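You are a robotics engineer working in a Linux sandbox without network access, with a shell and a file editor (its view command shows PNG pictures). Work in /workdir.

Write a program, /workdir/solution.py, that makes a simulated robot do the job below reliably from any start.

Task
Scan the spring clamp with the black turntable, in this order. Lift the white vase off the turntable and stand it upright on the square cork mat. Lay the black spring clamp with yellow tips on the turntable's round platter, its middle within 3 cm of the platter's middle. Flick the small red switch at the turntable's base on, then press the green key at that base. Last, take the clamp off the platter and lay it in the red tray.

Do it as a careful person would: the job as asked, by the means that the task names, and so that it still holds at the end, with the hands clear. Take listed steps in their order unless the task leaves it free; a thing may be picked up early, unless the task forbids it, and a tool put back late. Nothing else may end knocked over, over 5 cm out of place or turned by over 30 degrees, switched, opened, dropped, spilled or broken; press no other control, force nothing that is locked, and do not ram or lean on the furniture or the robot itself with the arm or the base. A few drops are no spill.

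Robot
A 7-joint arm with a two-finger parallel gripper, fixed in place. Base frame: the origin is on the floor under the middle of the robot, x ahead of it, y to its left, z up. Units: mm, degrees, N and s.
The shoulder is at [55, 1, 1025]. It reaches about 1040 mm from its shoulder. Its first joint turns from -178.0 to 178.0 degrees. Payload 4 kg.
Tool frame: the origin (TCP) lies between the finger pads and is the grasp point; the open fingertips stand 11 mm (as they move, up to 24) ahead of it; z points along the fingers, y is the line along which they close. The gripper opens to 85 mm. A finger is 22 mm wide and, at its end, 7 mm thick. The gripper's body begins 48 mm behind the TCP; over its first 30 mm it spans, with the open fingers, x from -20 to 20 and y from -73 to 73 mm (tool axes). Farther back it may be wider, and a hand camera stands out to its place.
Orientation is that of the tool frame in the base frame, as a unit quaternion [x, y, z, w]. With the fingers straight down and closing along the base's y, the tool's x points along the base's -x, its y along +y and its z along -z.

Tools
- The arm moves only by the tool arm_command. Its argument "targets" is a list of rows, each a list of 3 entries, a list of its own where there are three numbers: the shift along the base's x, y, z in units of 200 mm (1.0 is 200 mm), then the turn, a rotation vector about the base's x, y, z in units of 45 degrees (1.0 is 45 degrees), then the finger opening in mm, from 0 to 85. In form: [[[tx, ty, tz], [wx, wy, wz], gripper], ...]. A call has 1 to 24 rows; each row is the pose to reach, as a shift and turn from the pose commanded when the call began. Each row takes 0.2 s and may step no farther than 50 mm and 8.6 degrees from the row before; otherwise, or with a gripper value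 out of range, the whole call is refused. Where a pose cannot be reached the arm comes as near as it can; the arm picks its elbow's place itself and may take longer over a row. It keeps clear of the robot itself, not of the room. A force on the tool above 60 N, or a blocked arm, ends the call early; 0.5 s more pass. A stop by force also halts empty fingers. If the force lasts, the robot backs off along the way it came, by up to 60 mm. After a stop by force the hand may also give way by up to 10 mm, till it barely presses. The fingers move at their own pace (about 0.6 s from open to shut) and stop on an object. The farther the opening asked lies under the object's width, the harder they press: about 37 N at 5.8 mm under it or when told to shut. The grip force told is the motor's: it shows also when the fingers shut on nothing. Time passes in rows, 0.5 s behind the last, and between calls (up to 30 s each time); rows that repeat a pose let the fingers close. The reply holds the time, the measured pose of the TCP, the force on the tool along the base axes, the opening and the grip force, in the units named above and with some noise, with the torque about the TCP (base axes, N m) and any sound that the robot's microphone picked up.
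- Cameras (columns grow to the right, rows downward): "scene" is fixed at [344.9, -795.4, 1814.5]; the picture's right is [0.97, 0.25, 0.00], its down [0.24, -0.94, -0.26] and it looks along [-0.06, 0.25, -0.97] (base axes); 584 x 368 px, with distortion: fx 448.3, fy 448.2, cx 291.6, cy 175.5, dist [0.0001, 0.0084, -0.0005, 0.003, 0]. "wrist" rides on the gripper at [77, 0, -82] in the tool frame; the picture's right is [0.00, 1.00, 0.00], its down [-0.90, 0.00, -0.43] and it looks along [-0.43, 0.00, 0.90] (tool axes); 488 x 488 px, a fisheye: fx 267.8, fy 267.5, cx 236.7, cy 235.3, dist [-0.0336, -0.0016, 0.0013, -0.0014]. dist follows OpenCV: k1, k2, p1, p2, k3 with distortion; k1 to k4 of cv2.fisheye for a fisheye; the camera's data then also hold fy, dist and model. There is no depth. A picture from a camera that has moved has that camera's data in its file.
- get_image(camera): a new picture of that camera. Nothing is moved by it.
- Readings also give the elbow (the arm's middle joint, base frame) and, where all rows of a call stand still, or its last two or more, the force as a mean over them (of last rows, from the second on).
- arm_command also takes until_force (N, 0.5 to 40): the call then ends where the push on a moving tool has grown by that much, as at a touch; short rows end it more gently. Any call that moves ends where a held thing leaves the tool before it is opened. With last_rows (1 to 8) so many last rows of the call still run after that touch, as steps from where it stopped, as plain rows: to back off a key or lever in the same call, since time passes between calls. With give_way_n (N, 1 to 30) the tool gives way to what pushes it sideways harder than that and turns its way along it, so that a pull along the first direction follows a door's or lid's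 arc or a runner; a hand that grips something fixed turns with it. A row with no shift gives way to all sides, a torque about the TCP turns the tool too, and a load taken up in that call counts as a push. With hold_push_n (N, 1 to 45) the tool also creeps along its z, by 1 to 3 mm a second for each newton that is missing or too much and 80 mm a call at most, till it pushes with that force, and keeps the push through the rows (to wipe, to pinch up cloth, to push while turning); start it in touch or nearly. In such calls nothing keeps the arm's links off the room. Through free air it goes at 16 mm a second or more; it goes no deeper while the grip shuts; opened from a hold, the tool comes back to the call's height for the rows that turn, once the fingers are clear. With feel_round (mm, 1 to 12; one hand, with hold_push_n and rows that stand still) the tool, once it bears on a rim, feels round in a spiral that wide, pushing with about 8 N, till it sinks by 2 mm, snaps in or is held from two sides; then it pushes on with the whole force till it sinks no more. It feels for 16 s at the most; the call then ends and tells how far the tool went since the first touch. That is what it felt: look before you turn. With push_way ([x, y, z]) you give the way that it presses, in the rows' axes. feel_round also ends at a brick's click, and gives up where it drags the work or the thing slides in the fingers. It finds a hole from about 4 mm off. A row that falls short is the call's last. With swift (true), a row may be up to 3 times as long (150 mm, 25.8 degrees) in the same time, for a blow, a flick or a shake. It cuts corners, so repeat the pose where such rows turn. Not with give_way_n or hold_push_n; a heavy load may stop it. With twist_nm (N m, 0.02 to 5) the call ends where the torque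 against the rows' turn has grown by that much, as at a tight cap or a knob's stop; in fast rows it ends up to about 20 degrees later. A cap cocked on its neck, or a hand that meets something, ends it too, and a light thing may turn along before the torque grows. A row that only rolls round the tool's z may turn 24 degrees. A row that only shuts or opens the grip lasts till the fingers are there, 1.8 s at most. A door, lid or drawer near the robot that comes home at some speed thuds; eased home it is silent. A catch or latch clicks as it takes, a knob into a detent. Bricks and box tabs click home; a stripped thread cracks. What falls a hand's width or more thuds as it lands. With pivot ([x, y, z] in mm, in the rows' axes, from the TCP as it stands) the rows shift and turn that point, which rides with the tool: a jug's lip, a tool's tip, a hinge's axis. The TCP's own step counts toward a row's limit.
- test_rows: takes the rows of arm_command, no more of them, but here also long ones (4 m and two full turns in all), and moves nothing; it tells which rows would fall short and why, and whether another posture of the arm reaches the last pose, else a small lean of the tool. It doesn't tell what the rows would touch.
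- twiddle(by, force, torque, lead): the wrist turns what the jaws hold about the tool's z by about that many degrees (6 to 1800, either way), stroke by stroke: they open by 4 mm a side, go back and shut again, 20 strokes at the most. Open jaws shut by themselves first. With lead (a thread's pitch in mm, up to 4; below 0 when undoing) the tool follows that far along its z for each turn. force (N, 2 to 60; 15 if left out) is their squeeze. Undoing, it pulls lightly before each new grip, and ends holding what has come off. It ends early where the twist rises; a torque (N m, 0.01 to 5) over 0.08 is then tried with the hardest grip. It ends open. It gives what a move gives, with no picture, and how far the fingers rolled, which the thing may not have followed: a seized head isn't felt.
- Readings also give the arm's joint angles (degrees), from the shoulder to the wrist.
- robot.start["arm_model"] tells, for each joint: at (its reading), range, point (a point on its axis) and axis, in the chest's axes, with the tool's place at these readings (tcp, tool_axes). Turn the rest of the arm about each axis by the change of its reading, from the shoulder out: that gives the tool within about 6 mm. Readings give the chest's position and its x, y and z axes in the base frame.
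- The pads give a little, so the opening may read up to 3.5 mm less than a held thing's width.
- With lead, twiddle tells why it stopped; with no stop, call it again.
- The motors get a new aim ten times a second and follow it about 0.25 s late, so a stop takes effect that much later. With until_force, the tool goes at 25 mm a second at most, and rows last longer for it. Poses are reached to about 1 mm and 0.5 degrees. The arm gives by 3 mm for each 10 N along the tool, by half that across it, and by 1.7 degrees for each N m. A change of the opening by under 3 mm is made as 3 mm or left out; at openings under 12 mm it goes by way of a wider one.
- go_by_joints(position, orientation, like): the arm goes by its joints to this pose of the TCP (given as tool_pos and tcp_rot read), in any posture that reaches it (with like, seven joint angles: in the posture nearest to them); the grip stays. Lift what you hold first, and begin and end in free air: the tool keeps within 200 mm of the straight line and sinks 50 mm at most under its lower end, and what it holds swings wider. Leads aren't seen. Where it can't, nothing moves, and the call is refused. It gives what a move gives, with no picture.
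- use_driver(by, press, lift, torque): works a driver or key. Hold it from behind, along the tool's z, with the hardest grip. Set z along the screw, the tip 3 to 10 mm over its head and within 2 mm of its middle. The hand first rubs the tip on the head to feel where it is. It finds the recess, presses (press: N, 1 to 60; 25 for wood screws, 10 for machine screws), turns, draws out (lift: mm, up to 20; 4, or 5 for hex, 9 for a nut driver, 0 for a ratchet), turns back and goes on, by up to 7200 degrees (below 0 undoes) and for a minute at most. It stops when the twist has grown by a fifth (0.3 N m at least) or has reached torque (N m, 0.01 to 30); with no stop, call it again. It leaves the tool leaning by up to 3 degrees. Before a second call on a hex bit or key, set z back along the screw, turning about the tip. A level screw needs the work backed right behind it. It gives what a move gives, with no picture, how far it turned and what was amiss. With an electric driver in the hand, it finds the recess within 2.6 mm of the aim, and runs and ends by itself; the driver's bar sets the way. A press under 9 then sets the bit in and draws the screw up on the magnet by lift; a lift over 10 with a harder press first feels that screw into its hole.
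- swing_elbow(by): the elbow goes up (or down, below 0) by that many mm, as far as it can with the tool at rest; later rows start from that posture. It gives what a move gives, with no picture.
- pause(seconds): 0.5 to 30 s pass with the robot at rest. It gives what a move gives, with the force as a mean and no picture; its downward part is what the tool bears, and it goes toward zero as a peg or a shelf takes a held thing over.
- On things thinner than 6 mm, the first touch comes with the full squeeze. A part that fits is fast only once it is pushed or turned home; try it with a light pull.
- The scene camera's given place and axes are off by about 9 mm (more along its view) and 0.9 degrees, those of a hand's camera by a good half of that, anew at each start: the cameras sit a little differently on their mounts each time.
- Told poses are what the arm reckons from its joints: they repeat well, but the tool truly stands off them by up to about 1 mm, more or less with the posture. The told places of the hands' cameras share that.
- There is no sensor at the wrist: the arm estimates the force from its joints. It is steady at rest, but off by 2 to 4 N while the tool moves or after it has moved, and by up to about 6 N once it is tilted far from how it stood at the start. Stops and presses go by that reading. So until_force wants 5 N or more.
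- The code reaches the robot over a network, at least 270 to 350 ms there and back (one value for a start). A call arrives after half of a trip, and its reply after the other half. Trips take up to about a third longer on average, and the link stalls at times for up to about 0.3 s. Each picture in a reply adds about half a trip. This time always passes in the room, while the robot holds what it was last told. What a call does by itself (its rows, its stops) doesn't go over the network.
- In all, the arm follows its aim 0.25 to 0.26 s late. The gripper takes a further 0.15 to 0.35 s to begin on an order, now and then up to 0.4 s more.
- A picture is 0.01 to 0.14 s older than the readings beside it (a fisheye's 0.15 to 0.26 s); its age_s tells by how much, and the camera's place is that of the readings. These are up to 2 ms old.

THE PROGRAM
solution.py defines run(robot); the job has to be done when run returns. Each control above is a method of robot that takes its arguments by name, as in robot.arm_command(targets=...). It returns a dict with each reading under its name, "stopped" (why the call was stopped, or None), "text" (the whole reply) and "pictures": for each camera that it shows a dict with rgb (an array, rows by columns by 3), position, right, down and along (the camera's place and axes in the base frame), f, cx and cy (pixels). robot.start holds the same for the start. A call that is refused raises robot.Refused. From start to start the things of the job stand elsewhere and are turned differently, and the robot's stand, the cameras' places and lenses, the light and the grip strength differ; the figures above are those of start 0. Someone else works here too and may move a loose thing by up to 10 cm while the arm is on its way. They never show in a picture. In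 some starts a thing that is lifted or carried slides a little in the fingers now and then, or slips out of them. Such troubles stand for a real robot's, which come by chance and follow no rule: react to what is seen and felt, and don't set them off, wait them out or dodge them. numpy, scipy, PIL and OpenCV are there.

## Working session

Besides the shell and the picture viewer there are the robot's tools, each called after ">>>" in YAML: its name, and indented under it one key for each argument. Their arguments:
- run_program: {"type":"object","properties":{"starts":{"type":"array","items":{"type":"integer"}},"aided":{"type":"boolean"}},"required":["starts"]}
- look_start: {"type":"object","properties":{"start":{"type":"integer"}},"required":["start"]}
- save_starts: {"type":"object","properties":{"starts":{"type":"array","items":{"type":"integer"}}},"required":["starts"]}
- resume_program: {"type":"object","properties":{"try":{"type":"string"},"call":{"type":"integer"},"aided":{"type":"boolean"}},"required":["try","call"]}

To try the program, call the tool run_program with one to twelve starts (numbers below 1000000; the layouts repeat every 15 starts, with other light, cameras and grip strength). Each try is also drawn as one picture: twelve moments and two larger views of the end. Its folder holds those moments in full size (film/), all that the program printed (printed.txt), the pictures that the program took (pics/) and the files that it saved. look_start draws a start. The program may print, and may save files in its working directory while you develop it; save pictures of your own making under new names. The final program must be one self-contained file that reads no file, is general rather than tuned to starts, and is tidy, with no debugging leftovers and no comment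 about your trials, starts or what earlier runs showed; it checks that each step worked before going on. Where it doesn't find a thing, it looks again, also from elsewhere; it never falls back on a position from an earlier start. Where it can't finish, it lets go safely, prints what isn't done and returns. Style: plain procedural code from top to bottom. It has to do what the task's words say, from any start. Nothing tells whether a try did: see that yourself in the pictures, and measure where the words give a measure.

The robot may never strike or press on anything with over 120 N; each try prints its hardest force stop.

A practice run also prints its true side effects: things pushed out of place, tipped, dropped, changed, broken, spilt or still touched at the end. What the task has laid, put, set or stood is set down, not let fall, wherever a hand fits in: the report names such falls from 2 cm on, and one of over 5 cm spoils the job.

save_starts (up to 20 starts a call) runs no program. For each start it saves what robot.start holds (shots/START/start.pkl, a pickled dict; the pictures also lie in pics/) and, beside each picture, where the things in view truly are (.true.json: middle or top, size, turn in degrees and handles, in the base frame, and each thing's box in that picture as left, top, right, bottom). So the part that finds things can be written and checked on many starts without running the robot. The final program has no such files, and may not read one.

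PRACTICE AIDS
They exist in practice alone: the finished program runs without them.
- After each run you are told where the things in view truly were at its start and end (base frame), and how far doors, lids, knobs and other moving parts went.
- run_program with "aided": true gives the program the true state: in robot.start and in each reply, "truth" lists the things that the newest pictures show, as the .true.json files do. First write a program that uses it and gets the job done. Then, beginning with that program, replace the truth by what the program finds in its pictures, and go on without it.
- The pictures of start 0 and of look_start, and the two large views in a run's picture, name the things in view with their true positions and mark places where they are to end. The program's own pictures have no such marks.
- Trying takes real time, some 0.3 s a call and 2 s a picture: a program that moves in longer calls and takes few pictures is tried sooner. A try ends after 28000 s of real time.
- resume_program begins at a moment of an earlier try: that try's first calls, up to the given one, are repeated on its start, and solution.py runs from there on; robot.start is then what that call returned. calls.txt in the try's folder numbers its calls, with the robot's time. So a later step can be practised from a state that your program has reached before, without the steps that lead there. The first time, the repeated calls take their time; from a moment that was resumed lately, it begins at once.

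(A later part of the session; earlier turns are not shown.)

View /tmp/m0.png

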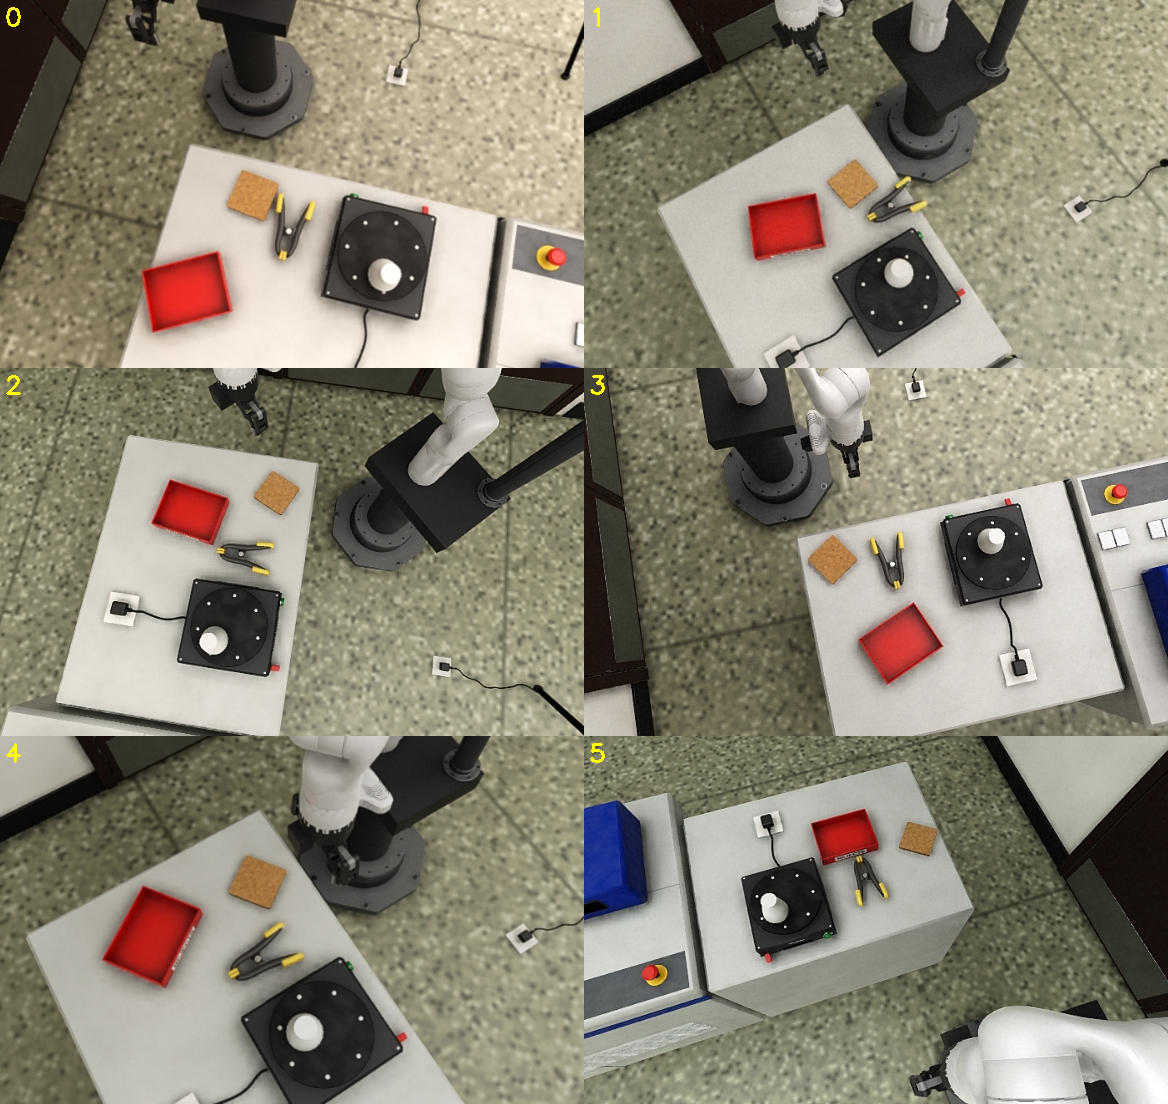

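View /tmp/m1.png

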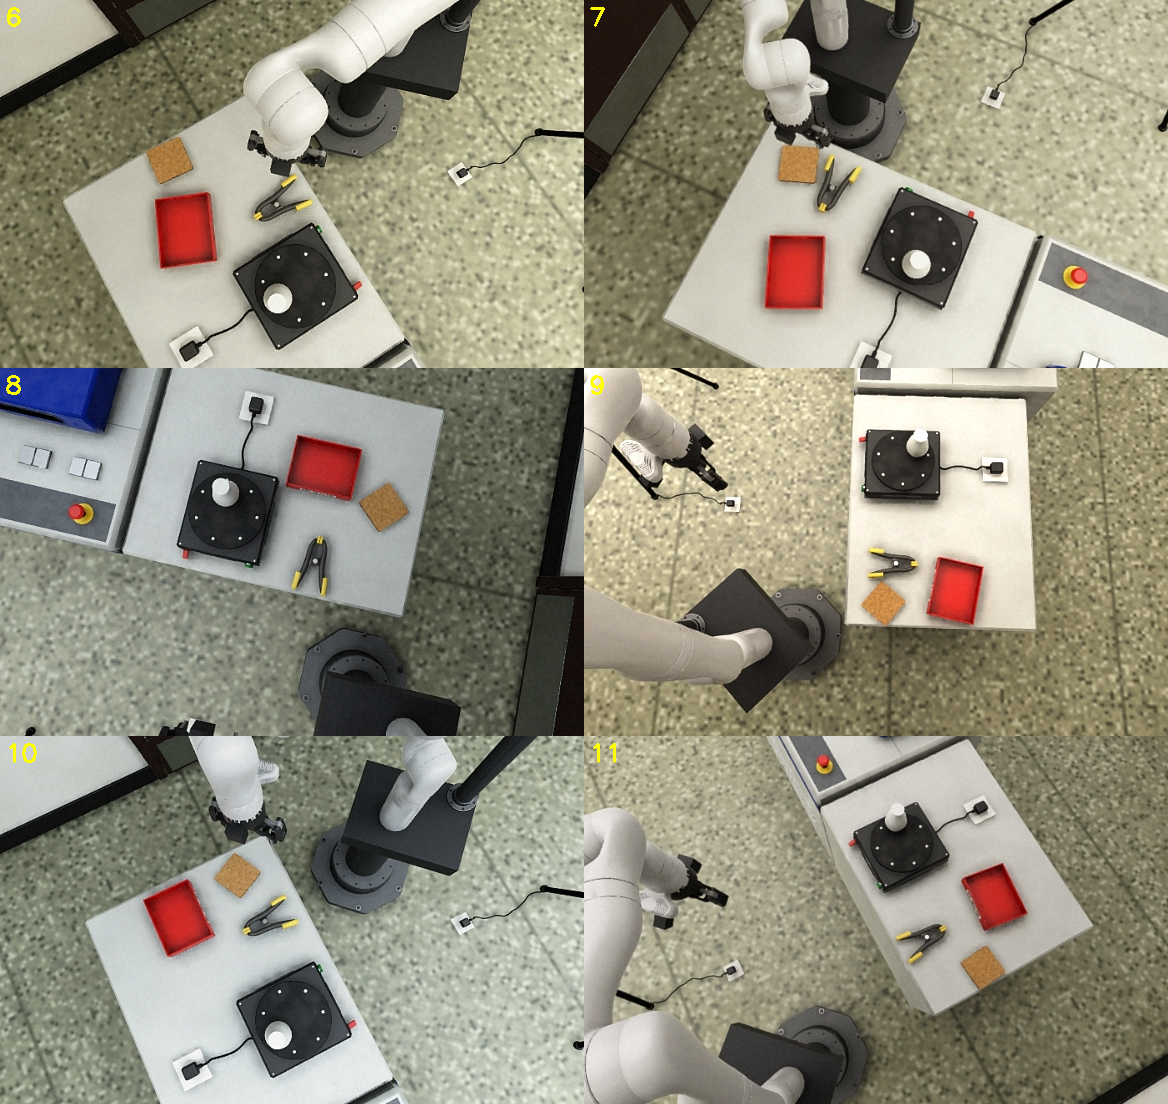

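View /tmp/m2.png

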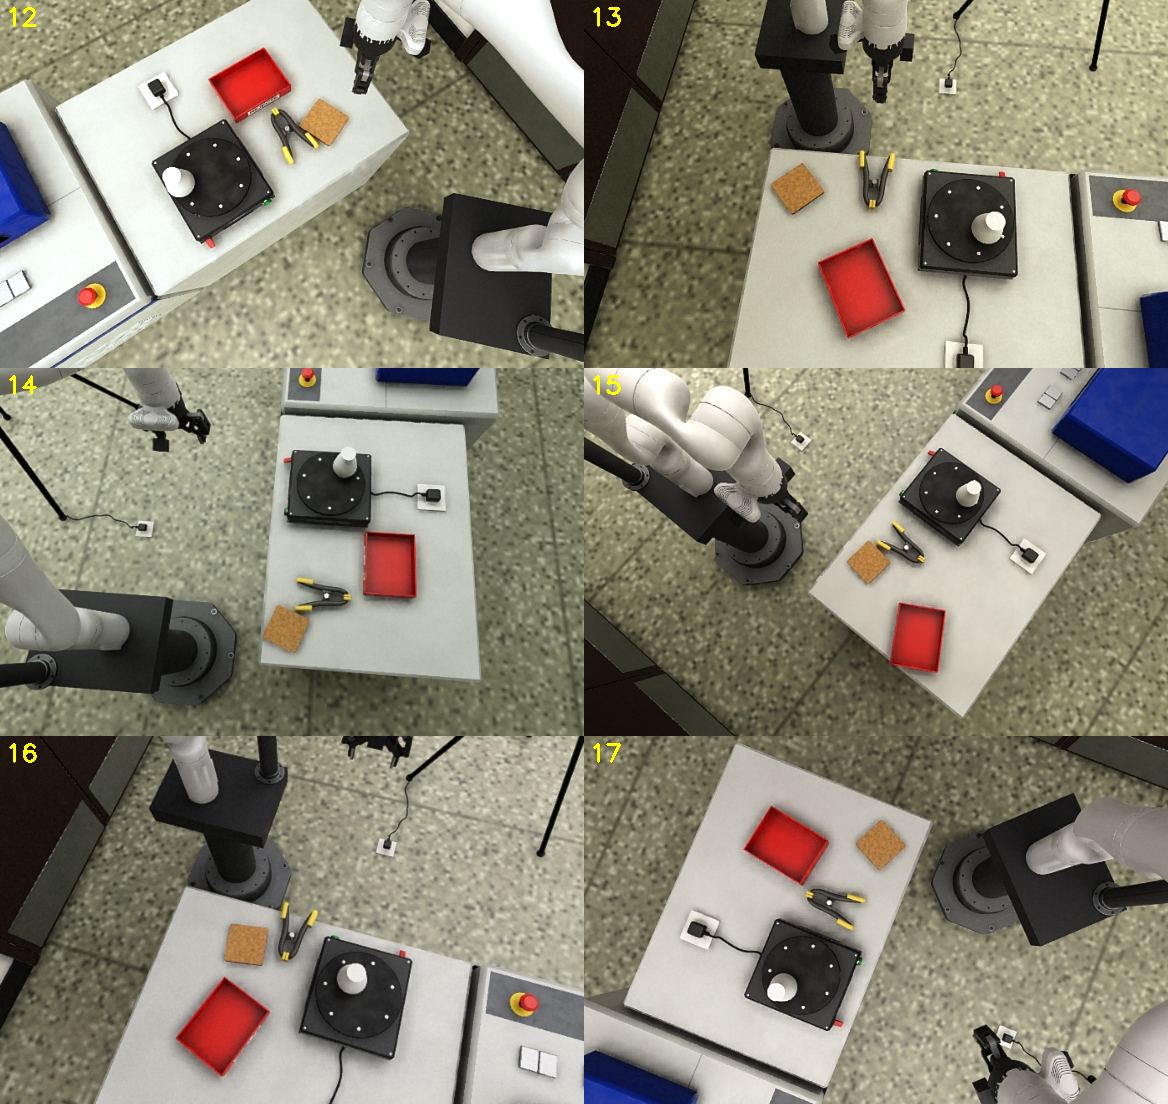

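```bash
cd /workdir; mkdir -p dev; cat > dev/base.py <<'E'
import numpy as np, cv2
from scipy.spatial.transform import Rotation as Rot

def tool_axes(az, tilt, roll=0.0):
    return (Rot.from_euler('z', az, degrees=True) * Rot.from_euler('y', -tilt, degrees=True) * Rot.from_euler('x', 180, degrees=True) * Rot.from_euler('z', roll, degrees=True))

S = {}
def note(r):
    S['r'] = r
    return r
def pose():
    return np.array(S['r']['tool_pos'], float), Rot.from_quat(S['r']['tcp_rot'])
def move(robot, p, R=None, grip=None, step=40., hold=0, **kw):
    if grip is not None: S['grip'] = grip
    p0, R0 = pose()
    if R is None: R = R0
    d = np.array(p, float) - p0
    w = (R * R0.inv()).as_rotvec(degrees=True)
    n = int(max(1, np.ceil(np.linalg.norm(d) / step), np.ceil(np.linalg.norm(w) / 8.0)))
    done = 0
    while done < n:
        k = min(24 - hold, n - done)
        rows = [[list(d * (i / n) / 200), list(w * (i / n) / 45), S['grip']] for i in range(1, k + 1)]
        done += k
        if done == n: rows += [rows[-1]] * hold
        r = note(robot.arm_command(targets=rows, **kw))
        if r['stopped']: break
    p1, R1 = pose()
    print('move', np.round(p, 1), '->', p1, 'ang', round((R * R1.inv()).magnitude() * 57.3, 1), 'F', r['wrist_force'], 'w', r['width'], r['finger_force'], 'q', r['joint angles'], r['stopped'], 't', r['time'], list(r.get('pictures', {})))
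    return r
def truth(r, name):
    for t in r['truth']:
        if t['name'] == name: return t
def cam_pose(campos, az, tilt):
    R = tool_axes(az, tilt)
    return np.array(campos) - R.apply([77, 0, -82]), R
E
cat dev/base.py > solution.py; cat >> solution.py <<'E'
def run(robot):
    note(robot.start); S['grip'] = 85
    T = robot.start['truth']
    print(type(T), T)
    p, R = pose()
    r = move(robot, [480, 300, 1000], tool_axes(30, 20))
    print(r['text']); print(r.keys())
    robot.get_image(camera='wrist')
    move(robot, *cam_pose([570, 343, 950], 0, 25), hold=2)
    r = robot.get_image(camera='wrist'); print(r['text']); print(r.keys())
    move(robot, *cam_pose([575, 343, 890], 0, 25), hold=2)
    robot.get_image(camera='wrist')
    move(robot, *cam_pose([570, 510, 1080], 40, 25), hold=2)
    robot.get_image(camera='wrist')
    move(robot, [420, 420, 930], tool_axes(30, 50), hold=2)
    robot.get_image(camera='wrist')
    move(robot, [400, 500, 820], tool_axes(10, 50), hold=2)
    robot.get_image(camera='wrist')
    move(robot, [385, 608, 770], tool_axes(0, 50), hold=2)
    robot.get_image(camera='wrist')
    move(robot, [385, 608, 770], tool_axes(0, 50), grip=0, hold=5)
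    robot.get_image(camera='wrist')
    robot.get_image(camera='scene')
    move(robot, [385, 435, 770], tool_axes(0, 50), hold=2)
    robot.get_image(camera='wrist')
E
```

```text
(no output)
```

>>> run_program:
  starts: [4]
  aided: true

```text
start 4: the program ran to its end; ended at 30 s after 19 calls; force stops 0; side effects: none; picture: runs/002_start4/film.png
truly, at the start (base frame, mm): plaster vase model middle [599.0, 504.0, 837.0], turned 22.0 degrees; cork box liner middle [505.0, 165.0, 725.0], turned -144.0 degrees; spring clamp middle [588.0, 343.0, 732.0], turned 0.0 degrees; scanner platter top [570.0, 520.0, 787.0], turned -90.0 degrees; scanner turntable power switch middle [437.0, 608.0, 742.0], turned to -0.0 degrees (shut 0.0, open 50.0); scanner turntable scan key middle [444.0, 435.0, 748.0], slid to -0.0 (shut 0.0, open 4.0); reject tray middle [758.0, 160.0, 737.0], turned -145.0 degrees; scanner turntable platter middle [570.0, 520.0, 782.0], turned to 0.0 degrees (shut 0.0, open 360.0); scanner turntable middle [570.0, 520.0, 747.0], turned -90.0 degrees
truly, at the end (base frame, mm): plaster vase model middle [599.0, 504.0, 837.0], turned 22.0 degrees; cork box liner middle [505.0, 165.0, 725.0], turned -144.0 degrees; spring clamp middle [588.0, 343.0, 732.0], turned 0.0 degrees; scanner platter top [570.0, 520.0, 787.0], turned -90.0 degrees; scanner turntable power switch middle [437.0, 608.0, 742.0], turned to -0.0 degrees (shut 0.0, open 50.0); scanner turntable scan key middle [444.0, 435.0, 748.0], slid to -0.0 (shut 0.0, open 4.0); reject tray middle [758.0, 160.0, 737.0], turned -145.0 degrees; scanner turntable platter middle [570.0, 520.0, 782.0], turned to 0.0 degrees (shut 0.0, open 360.0); scanner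 turntable middle [570.0, 520.0, 747.0], turned -90.0 degrees; scanner turntable cord middle [775.0, 523.0, 730.0]
truly, parts that move: scanner turntable power switch turns from 0 (shut) to 50 (open) degrees: -0 at the start, -0 to -0 on the way, -0 at the end; scanner turntable scan key slides from 0 (shut) to 4 (open) mm: -0 at the start, -0 to -0 on the way, -0 at the end; scanner turntable platter turns from 0 (shut) to 360 (open) degrees: 0 at the start, 0 to 0 on the way, 0 at the end; laser welder emergency stop slides from 0 (shut) to 8 (open) mm: 0 at the start, 0 to 0 on the way, 0 at the end
{'name': 'reject tray', 'centre': [758.0, 160.0, 737.0], 'size': [180.0, 140.0, 35.0], 'yaw': -145.0, 'tilt': 0, 'foot_top_z': [720.0, 755.0]}, {'name': 'scanner turntable platter', 'centre': [570.0, 520.0, 782.0], 'moves': 'turns', 'axis': [0.0, 0.0, 1.0], 'pivot': [570.0, 520.0, 780.0], 'now': 0.0, 'shut_open': [0.0, 360.0]}, {'name': 'scanner turntable', 'centre': [570.0, 520.0, 747.0], 'size': [220.0, 240.0, 55.0], 'yaw': -90.0, 'tilt': 0, 'foot_top_z': [720.0, 775.0]}]
move [ 480  300 1000] -> [479.9 299.8 999.6] ang 0.1 F [-0.7, 3.3, 0.7] w 85.2 0.0 q [52.0, 17.8, 20.2, 98.5, -6.7, 44.9, 0.1] None t 4.5 []
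time: 4.5
tool_pos: [479.9, 299.8, 999.6]
tcp_rot: [0.951, 0.254, 0.168, -0.045]
wrist_force: [-0.7, 3.3, 0.7]
ft_torque: [-0.29, 0.02, 0.03]
width: 85.2
finger_force: 0.0
joint angles: [52.0, 17.8, 20.2, 98.5, -6.7, 44.9, 0.1]
elbow: [145.0, 100.0, 1425.0]
joints allow a turn about the tool's z of: [220.0, -230.0]
chest position: [0.1, -0.1, 1024.9]
chest axes: [[1.0, 0.0, 0.0], [0.0, 1.0, 0.0], [0.0, 0.0, 1.0]]
dict_keys(['stopped', 'text', 'time', 'tool_pos', 'tcp_rot', 'wrist_force', 'ft_torque', 'width', 'finger_force', 'joint angles', 'elbow', "joints allow a turn about the tool's z of", 'chest position', 'chest axes', 'truth', 'pictures'])
move [534.9 343.  843.1] -> [534.8 343.5 843.7] ang 0.2 F [-0.3, 1.6, -2.2] w 85.2 0.1 q [65.7, 42.6, 33.4, 97.3, -11.2, 26.6, -34.0] None t 7.4 []
taken
dict_keys(['stopped', 'text', 'taken', 'truth', 'pictures'])
move [539.9 343.  783.1] -> [540.1 342.6 783.2] ang 0.3 F [0.5, 0.8, 1.3] w 85.2 0.0 q [63.1, 48.9, 30.0, 98.3, -13.3, 19.3, -34.1] None t 9.7 []
move [543.1 487.4 973.1] -> [543.2 487.2 972.7] ang 0.2 F [-0.6, 2.1, -1.2] w 85.2 0.0 q [51.9, 38.1, 10.4, 71.1, -5.9, 46.6, -1.8] None t 12.8 []
move [420 420 930] -> [419.7 420.9 930.4] ang 0.3 F [-2.2, 5.5, -0.9] w 85.2 0.0 q [98.0, 32.4, 49.0, 125.6, -5.3, -12.6, -28.1] None t 15.7 []
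move [400 500 820] -> [400.4 499.9 819.4] ang 0.3 F [-1.7, 4.1, -0.2] w 85.2 0.0 q [108.8, 61.9, 52.9, 103.2, 16.1, 11.2, -89.6] None t 20.1 []
move [385 608 770] -> [384.3 607.7 770.3] ang 0.1 F [-0.8, 4.1, -1.7] w 85.2 0.0 q [102.4, 74.3, 46.8, 68.1, 8.1, 41.6, -93.5] None t 22.6 []
move [385 608 770] -> [385.5 607.9 770. ] ang 0.2 F [-1.4, 3.9, -1.3] w 0.0 27.4 q [102.2, 74.3, 46.8, 67.9, 8.1, 41.7, -93.4] None t 25.2 []
move [385 435 770] -> [385.  435.  770.4] ang 0.4 F [-1.5, 4.9, -0.5] w 0.0 27.0 q [108.0, 64.3, 46.2, 107.6, 36.2, 15.2, -120.2] None t 29.7 []
```

```bash
cd /workdir; ls -R runs/002_start4 | head -70; cat runs/002_start4/calls.txt | cut -c1-150| head -30; cat > dev/mont.py <<'E'
import sys,cv2,numpy as np
out=sys.argv[1]; cols=int(sys.argv[2]); sc=float(sys.argv[3])
ims=[]
for f in sys.argv[4:]:
    im=cv2.imread(f); im=cv2.resize(im,None,fx=sc,fy=sc,interpolation=cv2.INTER_CUBIC if sc>1 else cv2.INTER_AREA)
    cv2.putText(im,f.split('/')[-1][:-4] if len(f.split('/'))<4 else f.split('/')[-3][:14]+' '+f.split('/')[-1][:3],(3,14),0,0.45,(0,255,255),1); ims.append(im)
H=max(i.shape[0] for i in ims);W=max(i.shape[1] for i in ims)
ims=[cv2.copyMakeBorder(i,0,H-i.shape[0],0,W-i.shape[1],0) for i in ims]
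while len(ims)%cols: ims.append(np.zeros_like(ims[0]))
cv2.imwrite(out,np.vstack([np.hstack(ims[i:i+cols]) for i in range(0,len(ims),cols)]))
E
python3 dev/mont.py /tmp/a.png 3 1 $(ls runs/002_start4/pics/*wrist.png | tail -8)
```

```text
runs/002_start4:
calls.txt
film
film.png
pics
printed.txt
solution.py

runs/002_start4/film:
00_0s.png
01_7s.png
02_7s.png
03_13s.png
04_13s.png
05_20s.png
06_20s.png
07_25s.png
08_25s.png
09_26s.png
10_26s.png
11_30s.png

runs/002_start4/pics:
000_scene.json
000_scene.png
000_wrist.json
000_wrist.png
002_wrist.json
002_wrist.png
005_wrist.json
005_wrist.png
007_wrist.json
007_wrist.png
010_wrist.json
010_wrist.png
012_wrist.json
012_wrist.png
015_wrist.json
015_wrist.png
017_wrist.json
017_wrist.png
020_wrist.json
020_wrist.png
021_scene.json
021_scene.png
023_wrist.json
023_wrist.png
1 4.5 s arm_command
2 4.9 s get_image
3 7.4 s arm_command
4 7.8 s get_image
5 9.7 s arm_command
6 10.2 s get_image
7 12.8 s arm_command
8 13.2 s get_image
9 15.7 s arm_command
10 16.0 s get_image
11 20.1 s arm_command
12 20.5 s get_image
13 22.6 s arm_command
14 22.9 s get_image
15 25.2 s arm_command
16 25.6 s get_image
17 26.2 s get_image
18 29.7 s arm_command
19 30.0 s get_image
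```

View /tmp/a.png

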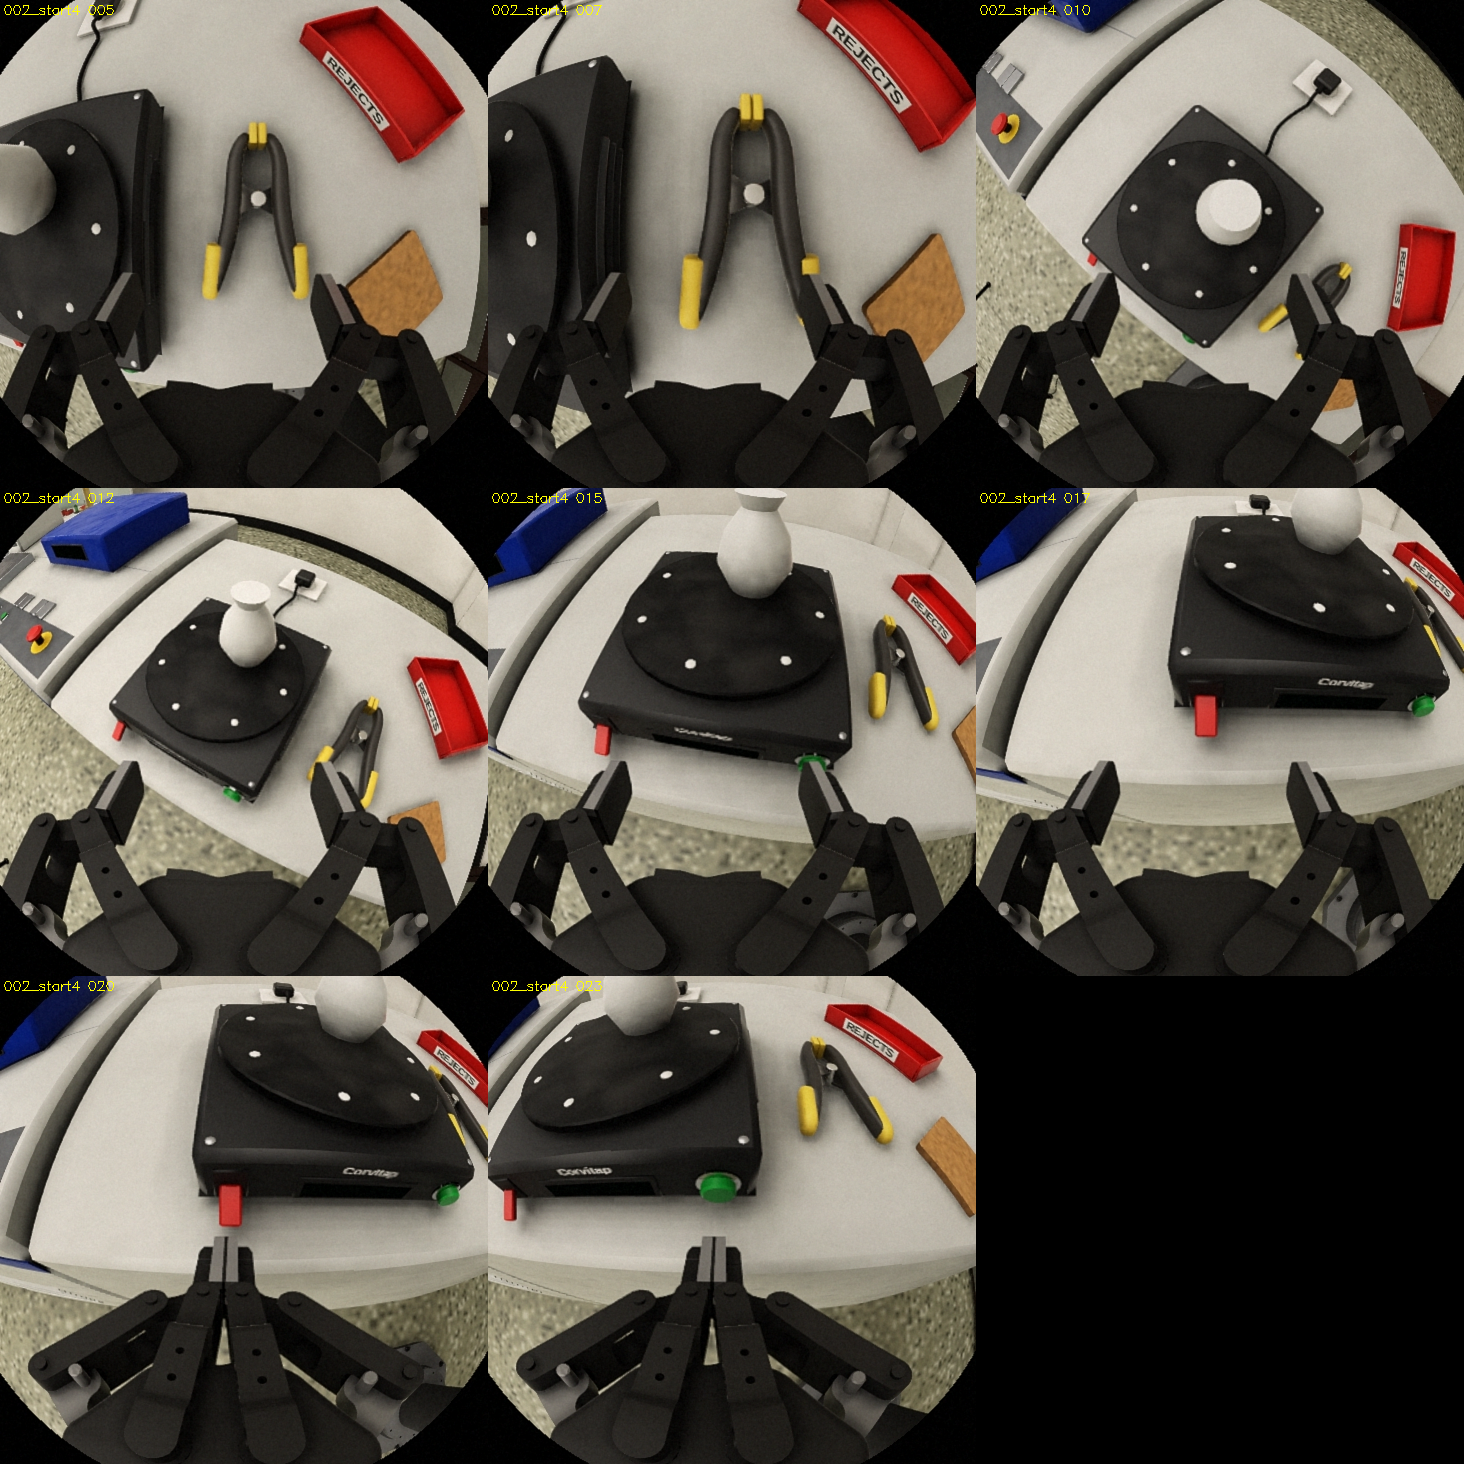

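```bash
cd /workdir; cat > dev/cam.py <<'E'
import numpy as np, cv2, json
def load(path):
    c=json.load(open(path[:-4]+'.json'))
    for k in ('position','right','down','along','dist'): c[k]=np.array(c[k],float)
    c['rgb']=cv2.imread(path)[:,:,::-1].copy()
    return c
def project(cam, P):
    P=np.asarray(P,float); d=P-cam['position']
    x,y,z=d@cam['right'],d@cam['down'],d@cam['along']
    k=cam['dist']
    if cam['model']=='fisheye':
        r=np.hypot(x,y)+1e-9; t=np.arctan2(r,z); t2=t*t
        s=t*(1+t2*(k[0]+t2*(k[1]+t2*(k[2]+t2*k[3]))))/r
        u,v=x*s,y*s
    else:
        x,y=x/z,y/z; r2=x*x+y*y; s=1+r2*(k[0]+r2*(k[1]+r2*k[4]))
        u=x*s+2*k[2]*x*y+k[3]*(r2+2*x*x); v=y*s+k[2]*(r2+2*y*y)+2*k[3]*x*y
    return np.stack([cam['f']*u+cam['cx'],cam['fy']*v+cam['cy']],-1)
def rays(cam,px):
    px=np.asarray(px,float).reshape(-1,2)
    u=(px[:,0]-cam['cx'])/cam['f']; v=(px[:,1]-cam['cy'])/cam['fy']; k=cam['dist']
    if cam['model']=='fisheye':
        rd=np.hypot(u,v)+1e-9; t=rd.copy()
        for _ in range(10):
            t2=t*t; t=rd/(1+t2*(k[0]+t2*(k[1]+t2*(k[2]+t2*k[3]))))
        d=np.stack([u/rd*np.sin(t),v/rd*np.sin(t),np.cos(t)],1)
    else:
        xy=cv2.undistortPoints(np.stack([u,v],1)[:,None],np.eye(3),np.array(k))[:,0]
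        d=np.c_[xy,np.ones(len(xy))]
    d=d@np.array([cam['right'],cam['down'],cam['along']])
    return d/np.linalg.norm(d,axis=1,keepdims=True)
def tri(cams,pxs):
    A=np.zeros((3,3));b=np.zeros(3)
    for c,p in zip(cams,pxs):
        d=rays(c,p)[0];M=np.eye(3)-np.outer(d,d);A+=M;b+=M@c['position']
    return np.linalg.solve(A,b)
def rect(cam,o,u,v,nu,nv,res):
    a,b=np.meshgrid((np.arange(-nu/res,nu/res))*res,(np.arange(-nv/res,nv/res))*res)
    P=np.array(o)+a[...,None]*np.array(u)+b[...,None]*np.array(v)
    m=project(cam,P).astype(np.float32)
    im=cv2.remap(cam['rgb'],m[...,0],m[...,1],cv2.INTER_CUBIC)
    return im
def grid(im,nu,nv,res,st=10):
    im=(255*(im/255.)**0.7).astype(np.uint8)
    o=im.copy()
    for a in range(-int(nu//st)*st,int(nu)+1,st):
        x=int(round((a+nu)/res)); cv2.line(o,(x,0),(x,im.shape[0]),(0,0,255) if a==0 else (0,255,255),1)
    for b in range(-int(nv//st)*st,int(nv)+1,st):
        y=int(round((b+nv)/res)); cv2.line(o,(0,y),(im.shape[1],y),(0,0,255) if b==0 else (0,255,255),1)
    return cv2.addWeighted(im,0.75,o,0.25,0)
E
cat > /tmp/m.py <<'E'
import sys; sys.path.insert(0,'dev')
from cam import *
D='runs/002_start4/pics/'
c={i:load(D+'%03d_wrist.png'%i) for i in (5,7,10,12,15,17,20,23)}
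a=grid(rect(c[7],[588,343,733],[0,-1,0],[-1,0,0],90,90,.33333),90,90,.33333)
d=np.array([599,504,0])-c[15]['position']; d[2]=0; d/=np.linalg.norm(d)
d2=np.array([599,504,0])-c[12]['position']; d2[2]=0; d2/=np.linalg.norm(d2)
b=grid(rect(c[10],[570,520,787],[0,-1,0],[-1,0,0],135,135,.5),135,135,.5)
e=grid(rect(c[15],[599,504,837],[d[1],-d[0],0],[0,0,-1],90,90,.33333),90,90,.33333)
f=grid(rect(c[20],[450,608,747],[0,-1,0],[0,0,-1],45,45,.33333/2),45,45,.33333/2)
cv2.imwrite('/tmp/a.png',np.vstack([np.hstack([a[:540,:540],b[:540,:540]]),np.hstack([e[:540,:540],f[:540,:540]])])[:,:,::-1])
for i in c: print(i,c[i]['position'],c[i]['along'])
E
python3 /tmp/m.py
```

```text
5 [569.5 342.8 949.9] [-0.0093 -0.0015 -1.    ]
7 [574.9 342.6 889.4] [-0.0089 -0.0017 -1.    ]
10 [ 570.6  509.3 1078.7] [-0.0089 -0.0085 -0.9999]
12 [ 409.4  413.9 1041.6] [ 0.3551  0.2068 -0.9117]
15 [386.8 496.3 930.4] [ 0.4131  0.0734 -0.9077]
17 [371.1 606.6 881.3] [ 0.4143  0.0021 -0.9102]
20 [372.3 607.  881.1] [ 0.414   0.0011 -0.9103]
23 [372.1 434.5 881.5] [ 0.4102 -0.0032 -0.912 ]
```

View /tmp/a.png

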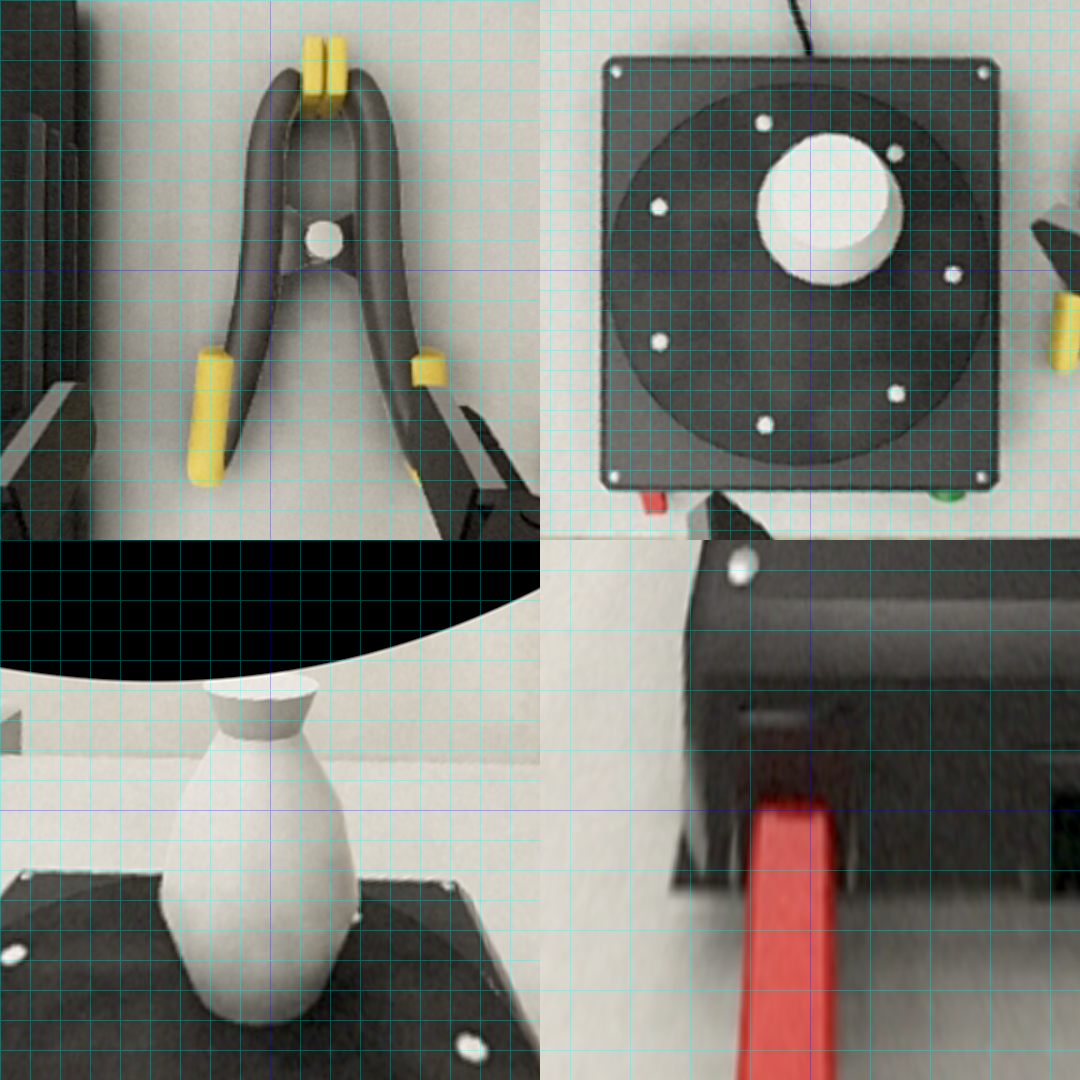

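```bash
cd /workdir; cat dev/base.py > solution.py; cat >> solution.py <<'E'
import pickle
def u(a): return np.array([np.cos(np.radians(a)), np.sin(np.radians(a)), 0])
Z=np.array([0,0,1.])
def tip(w):
    s=-0.103+w/114
    return 24-57*(0.9947-np.sqrt(1-s*s))
def creep(robot, d, st, **kw):
    d=np.array(d,float); n=int(np.ceil(np.linalg.norm(d)/st))
    r=note(robot.arm_command(targets=[[list(d*(i/n)/200),[0,0,0],S['grip']] for i in range(1,n+1)],**kw))
    print('creep',d.round(1),r['tool_pos'],r['wrist_force'],r['width'],r['stopped'],r['time'], [l for l in r['text'].split('\n') if 'sound' in l or 'hear' in l])
    return r
def pic(robot,c='wrist'):
    r=robot.get_image(camera=c); return r
def run(robot):
    note(robot.start); S['grip'] = 85
    st=robot.start
    V=np.array(truth(st,'plaster vase model')['centre']); M=np.array(truth(st,'cork box liner')['centre'])
    C=np.array(truth(st,'spring clamp')['centre']); cy=truth(st,'spring clamp')['yaw']
    P=np.array(truth(st,'scanner platter')['top']); inw=truth(st,'scanner platter')['yaw']+90
    T=np.array(truth(st,'reject tray')['centre']); ty=truth(st,'reject tray')['yaw']
    az=np.degrees(np.arctan2(V[1],V[0]-60))
    move(robot, [480, 300, 1000], tool_axes(30, 20))
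    R=tool_axes(az,80)
    move(robot,V-130*u(az)+Z*10,R,hold=2); pic(robot)
    R=tool_axes(az,45); z=R.apply([0,0,1])
    G=V+Z*33-z*6
    move(robot,G-z*90,R,hold=2); pic(robot)
    move(robot,G,R,step=20,hold=2); pic(robot)
    r=move(robot,G,R,grip=0,hold=5); pic(robot); print(r['text'])
    move(robot,G+Z*25,R,step=8,hold=2); r=pic(robot); print(truth(r,'plaster vase model'))
    a2=np.degrees(np.arctan2(M[1],M[0]-60))+25; R2=tool_axes(a2,45); z2=R2.apply([0,0,1])
    G2=M+Z*(5+83)-z2*6
    move(robot,G2+Z*82,R2,step=25,hold=2); r=pic(robot); print(truth(r,'plaster vase model'))
    move(robot,G2+Z*12,R2,step=15,hold=2); r=pic(robot); print(truth(r,'plaster vase model'))
    creep(robot,-Z*20,1.2,until_force=6); r=note(robot.pause(seconds=0.5)); print(r['wrist_force'],r['tool_pos'],G2)
    move(robot,pose()[0],grip=70,hold=5)
    move(robot,G2-z2*90,R2,step=20,hold=2); r=pic(robot); print(truth(r,'plaster vase model'))
    move(robot,pose()[0]+Z*60)
    piv=C+u(cy)*10-u(cy+90)*21; R=tool_axes(cy,30); z=R.apply([0,0,1])
    G=piv-u(cy)*8; G[2]=746.5
    move(robot,G+Z*200-u(cy)*50,R); 
    move(robot,G-z*90,R,hold=2); pic(robot)
    move(robot,G,R,step=15,hold=2); pic(robot)
    r=move(robot,G,R,grip=0,hold=5); pic(robot)
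    move(robot,G+Z*100,R,step=15,hold=2); r=pic(robot); print(truth(r,'spring clamp'))
    az=np.degrees(np.arctan2(P[1],P[0]-60)); R=tool_axes(az,30); z=R.apply([0,0,1])
    G=P+u(az)*2-u(az+90)*8+Z*26.5
    move(robot,G+Z*33,R,step=25,hold=2); pic(robot)
    move(robot,G+Z*10,R,step=10,hold=2); pic(robot)
    creep(robot,-Z*18,1.2,until_force=6); r=note(robot.pause(seconds=0.5)); print(r['wrist_force'],r['tool_pos'],G)
    move(robot,pose()[0],grip=70,hold=5)
    move(robot,G-z*90,R,step=20,hold=2); r=pic(robot); print(truth(r,'spring clamp'))
    # switch
    f=u(inw); l=u(inw+90); piv=P-f*120+l*88; piv[2]=747
    R=tool_axes(inw,45); z=R.apply([0,0,1]); x=R.apply([1,0,0])
    corner=piv-f*5; corner[2]=739.5
    G=corner-z*24-x*11
    move(robot,G-z*50+Z*90,R,grip=36)
    move(robot,G-z*50,R,hold=2); pic(robot)
    move(robot,G,R,step=8,hold=2); pic(robot)
    move(robot,G,R,grip=0,hold=5); pic(robot)
    for i in range(10):
        r=creep(robot,Z*2,1.0); 
        r=pic(robot); print(truth(r,'scanner turntable power switch')['now'])
        if abs(S['r']['wrist_force'][2])>25: break
    move(robot,pose()[0],grip=36,hold=4)
    move(robot,G-z*50,R,hold=2); r=pic(robot); print(truth(r,'scanner turntable power switch'))
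    key=P-f*130-l*85; key[2]=748
    G=key-z*24-x*11
    move(robot,G-f*30+Z*20,R,grip=0,hold=2); pic(robot)
    move(robot,G-f*5,R,step=10,hold=2); pic(robot)
    for i in range(10):
        r=creep(robot,f*1.5,1.0); print(r['text'][-200:].replace('\n',' | ') if 'sound' in r['text'] else '')
        r=pic(robot); print(truth(r,'scanner turntable scan key')['now'],truth(r,'scanner turntable platter'))
        if np.linalg.norm(S['r']['wrist_force'])>20: break
    move(robot,G-f*30,R,hold=2); pic(robot)
    move(robot,*cam_pose(P+Z*250,az,30))
    for i in range(10):
        r=robot.pause(seconds=1.5); t=r['time']; print(r['text'][-100:]) if i==0 else 0; r=pic(robot); print(t,truth(r,'scanner turntable platter')['now'],truth(r,'spring clamp'))
E
```

```text
(no output)
```

>>> run_program:
  starts: [4]
  aided: true

```text
start 4: the program ran to its end; ended at 164 s after 116 calls; force stops 0; side effects: none; picture: runs/003_start4/film.png
truly, at the start (base frame, mm): plaster vase model middle [599.0, 504.0, 837.0], turned 22.0 degrees; cork box liner middle [505.0, 165.0, 725.0], turned -144.0 degrees; spring clamp middle [588.0, 343.0, 732.0], turned 0.0 degrees; scanner platter top [570.0, 520.0, 787.0], turned -90.0 degrees; scanner turntable power switch middle [437.0, 608.0, 742.0], turned to -0.0 degrees (shut 0.0, open 50.0); scanner turntable scan key middle [444.0, 435.0, 748.0], slid to -0.0 (shut 0.0, open 4.0); reject tray middle [758.0, 160.0, 737.0], turned -145.0 degrees; scanner turntable platter middle [570.0, 520.0, 782.0], turned to 0.0 degrees (shut 0.0, open 360.0); scanner turntable middle [570.0, 520.0, 747.0], turned -90.0 degrees
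truly, at the end (base frame, mm): plaster vase model middle [505.0, 164.0, 780.0], turned 25.0 degrees; cork box liner middle [505.0, 165.0, 725.0], turned -144.0 degrees; spring clamp middle [561.0, 530.0, 799.0], turned 47.0 degrees; scanner platter top [570.0, 520.0, 787.0], turned -88.0 degrees; scanner turntable power switch middle [438.0, 609.0, 742.0], turned to 0.7 degrees (shut 0.0, open 50.0); reject tray middle [758.0, 160.0, 737.0], turned -145.0 degrees; scanner turntable platter middle [570.0, 520.0, 782.0], turned to 1.9 degrees (shut 0.0, open 360.0); scanner turntable middle [570.0, 520.0, 747.0], turned -90.0 degrees; scanner turntable cord middle [775.0, 523.0, 730.0]; scanner turntable plug middle [880.0, 520.0, 732.0], turned -90.0 degrees; laser welder emergency stop middle [480.0, 900.0, 774.0], slid to 0.0 (shut 0.0, open 8.0)
truly, parts that move: scanner turntable power switch turns from 0 (shut) to 50 (open) degrees: -0 at the start, -0 to 1 on the way, 0.7 at the end; scanner turntable scan key slides from 0 (shut) to 4 (open) mm: -0 at the start, -0 to 4 on the way, -0 at the end; scanner turntable platter turns from 0 (shut) to 360 (open) degrees: 0 at the start, -0.2 to 1.9 on the way, 1.9 at the end; laser welder emergency stop slides from 0 (shut) to 8 (open) mm: 0 at the start, 0 to 0 on the way, 0 at the end
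.1] [-12.7, 1.4, 1.3] 0.0 None 129.3 []

4.0 {'name': 'scanner turntable platter', 'centre': [570.0, 520.0, 782.0], 'moves': 'turns', 'axis': [0.0, 0.0, 1.0], 'pivot': [570.0, 520.0, 780.0], 'now': 1.9, 'shut_open': [0.0, 360.0]}
move [385.3 435.  757.2] -> [391.6 434.4 757.1] ang 0.6 F [-0.8, 3.6, 0.5] w 0.0 27.3 q [108.0, 66.8, 51.9, 107.3, -6.1, 11.3, -78.4] None t 131.3 []
move [552.  501.7 927.5] -> [552.3 501.7 928.5] ang 0.1 F [0.4, 2.3, -1.3] w 0.0 26.9 q [37.3, 41.3, -14.7, 77.8, 18.2, 32.7, -12.9] None t 134.2 []

chest position: [0.1, -0.1, 1024.9]
chest axes: [[1.0, 0.0, 0.0], [0.0, 1.0, 0.0], [0.0, 0.0, 1.0]]
136.6 1.9 {'name': 'spring clamp', 'centre': [561.0, 530.0, 799.0], 'size': [152.0, 43.0, 23.0], 'yaw': 47.0, 'tilt': 2, 'foot_top_z': [786.0, 813.0], 'handles': [[552.0, 489.0, 798.0]]}
139.6 1.9 {'name': 'spring clamp', 'centre': [561.0, 530.0, 799.0], 'size': [152.0, 43.0, 23.0], 'yaw': 47.0, 'tilt': 2, 'foot_top_z': [786.0, 813.0], 'handles': [[552.0, 489.0, 798.0]]}
142.6 1.9 {'name': 'spring clamp', 'centre': [561.0, 530.0, 799.0], 'size': [152.0, 43.0, 23.0], 'yaw': 47.0, 'tilt': 2, 'foot_top_z': [786.0, 813.0], 'handles': [[552.0, 489.0, 798.0]]}
145.5 1.9 {'name': 'spring clamp', 'centre': [561.0, 530.0, 799.0], 'size': [152.0, 43.0, 23.0], 'yaw': 47.0, 'tilt': 2, 'foot_top_z': [786.0, 813.0], 'handles': [[552.0, 489.0, 798.0]]}
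148.4 1.9 {'name': 'spring clamp', 'centre': [561.0, 530.0, 799.0], 'size': [152.0, 43.0, 23.0], 'yaw': 47.0, 'tilt': 2, 'foot_top_z': [786.0, 813.0], 'handles': [[552.0, 489.0, 798.0]]}
151.4 1.9 {'name': 'spring clamp', 'centre': [561.0, 530.0, 799.0], 'size': [152.0, 43.0, 23.0], 'yaw': 47.0, 'tilt': 2, 'foot_top_z': [786.0, 813.0], 'handles': [[552.0, 489.0, 798.0]]}
154.3 1.9 {'name': 'spring clamp', 'centre': [561.0, 530.0, 799.0], 'size': [152.0, 43.0, 23.0], 'yaw': 47.0, 'tilt': 2, 'foot_top_z': [786.0, 813.0], 'handles': [[552.0, 489.0, 798.0]]}
157.3 1.9 {'name': 'spring clamp', 'centre': [561.0, 530.0, 799.0], 'size': [152.0, 43.0, 23.0], 'yaw': 47.0, 'tilt': 2, 'foot_top_z': [786.0, 813.0], 'handles': [[552.0, 489.0, 798.0]]}
160.2 1.9 {'name': 'spring clamp', 'centre': [561.0, 530.0, 799.0], 'size': [152.0, 43.0, 23.0], 'yaw': 47.0, 'tilt': 2, 'foot_top_z': [786.0, 813.0], 'handles': [[552.0, 489.0, 798.0]]}
163.1 1.9 {'name': 'spring clamp', 'centre': [561.0, 530.0, 799.0], 'size': [152.0, 43.0, 23.0], 'yaw': 47.0, 'tilt': 2, 'foot_top_z': [786.0, 813.0], 'handles': [[552.0, 489.0, 798.0]]}
```

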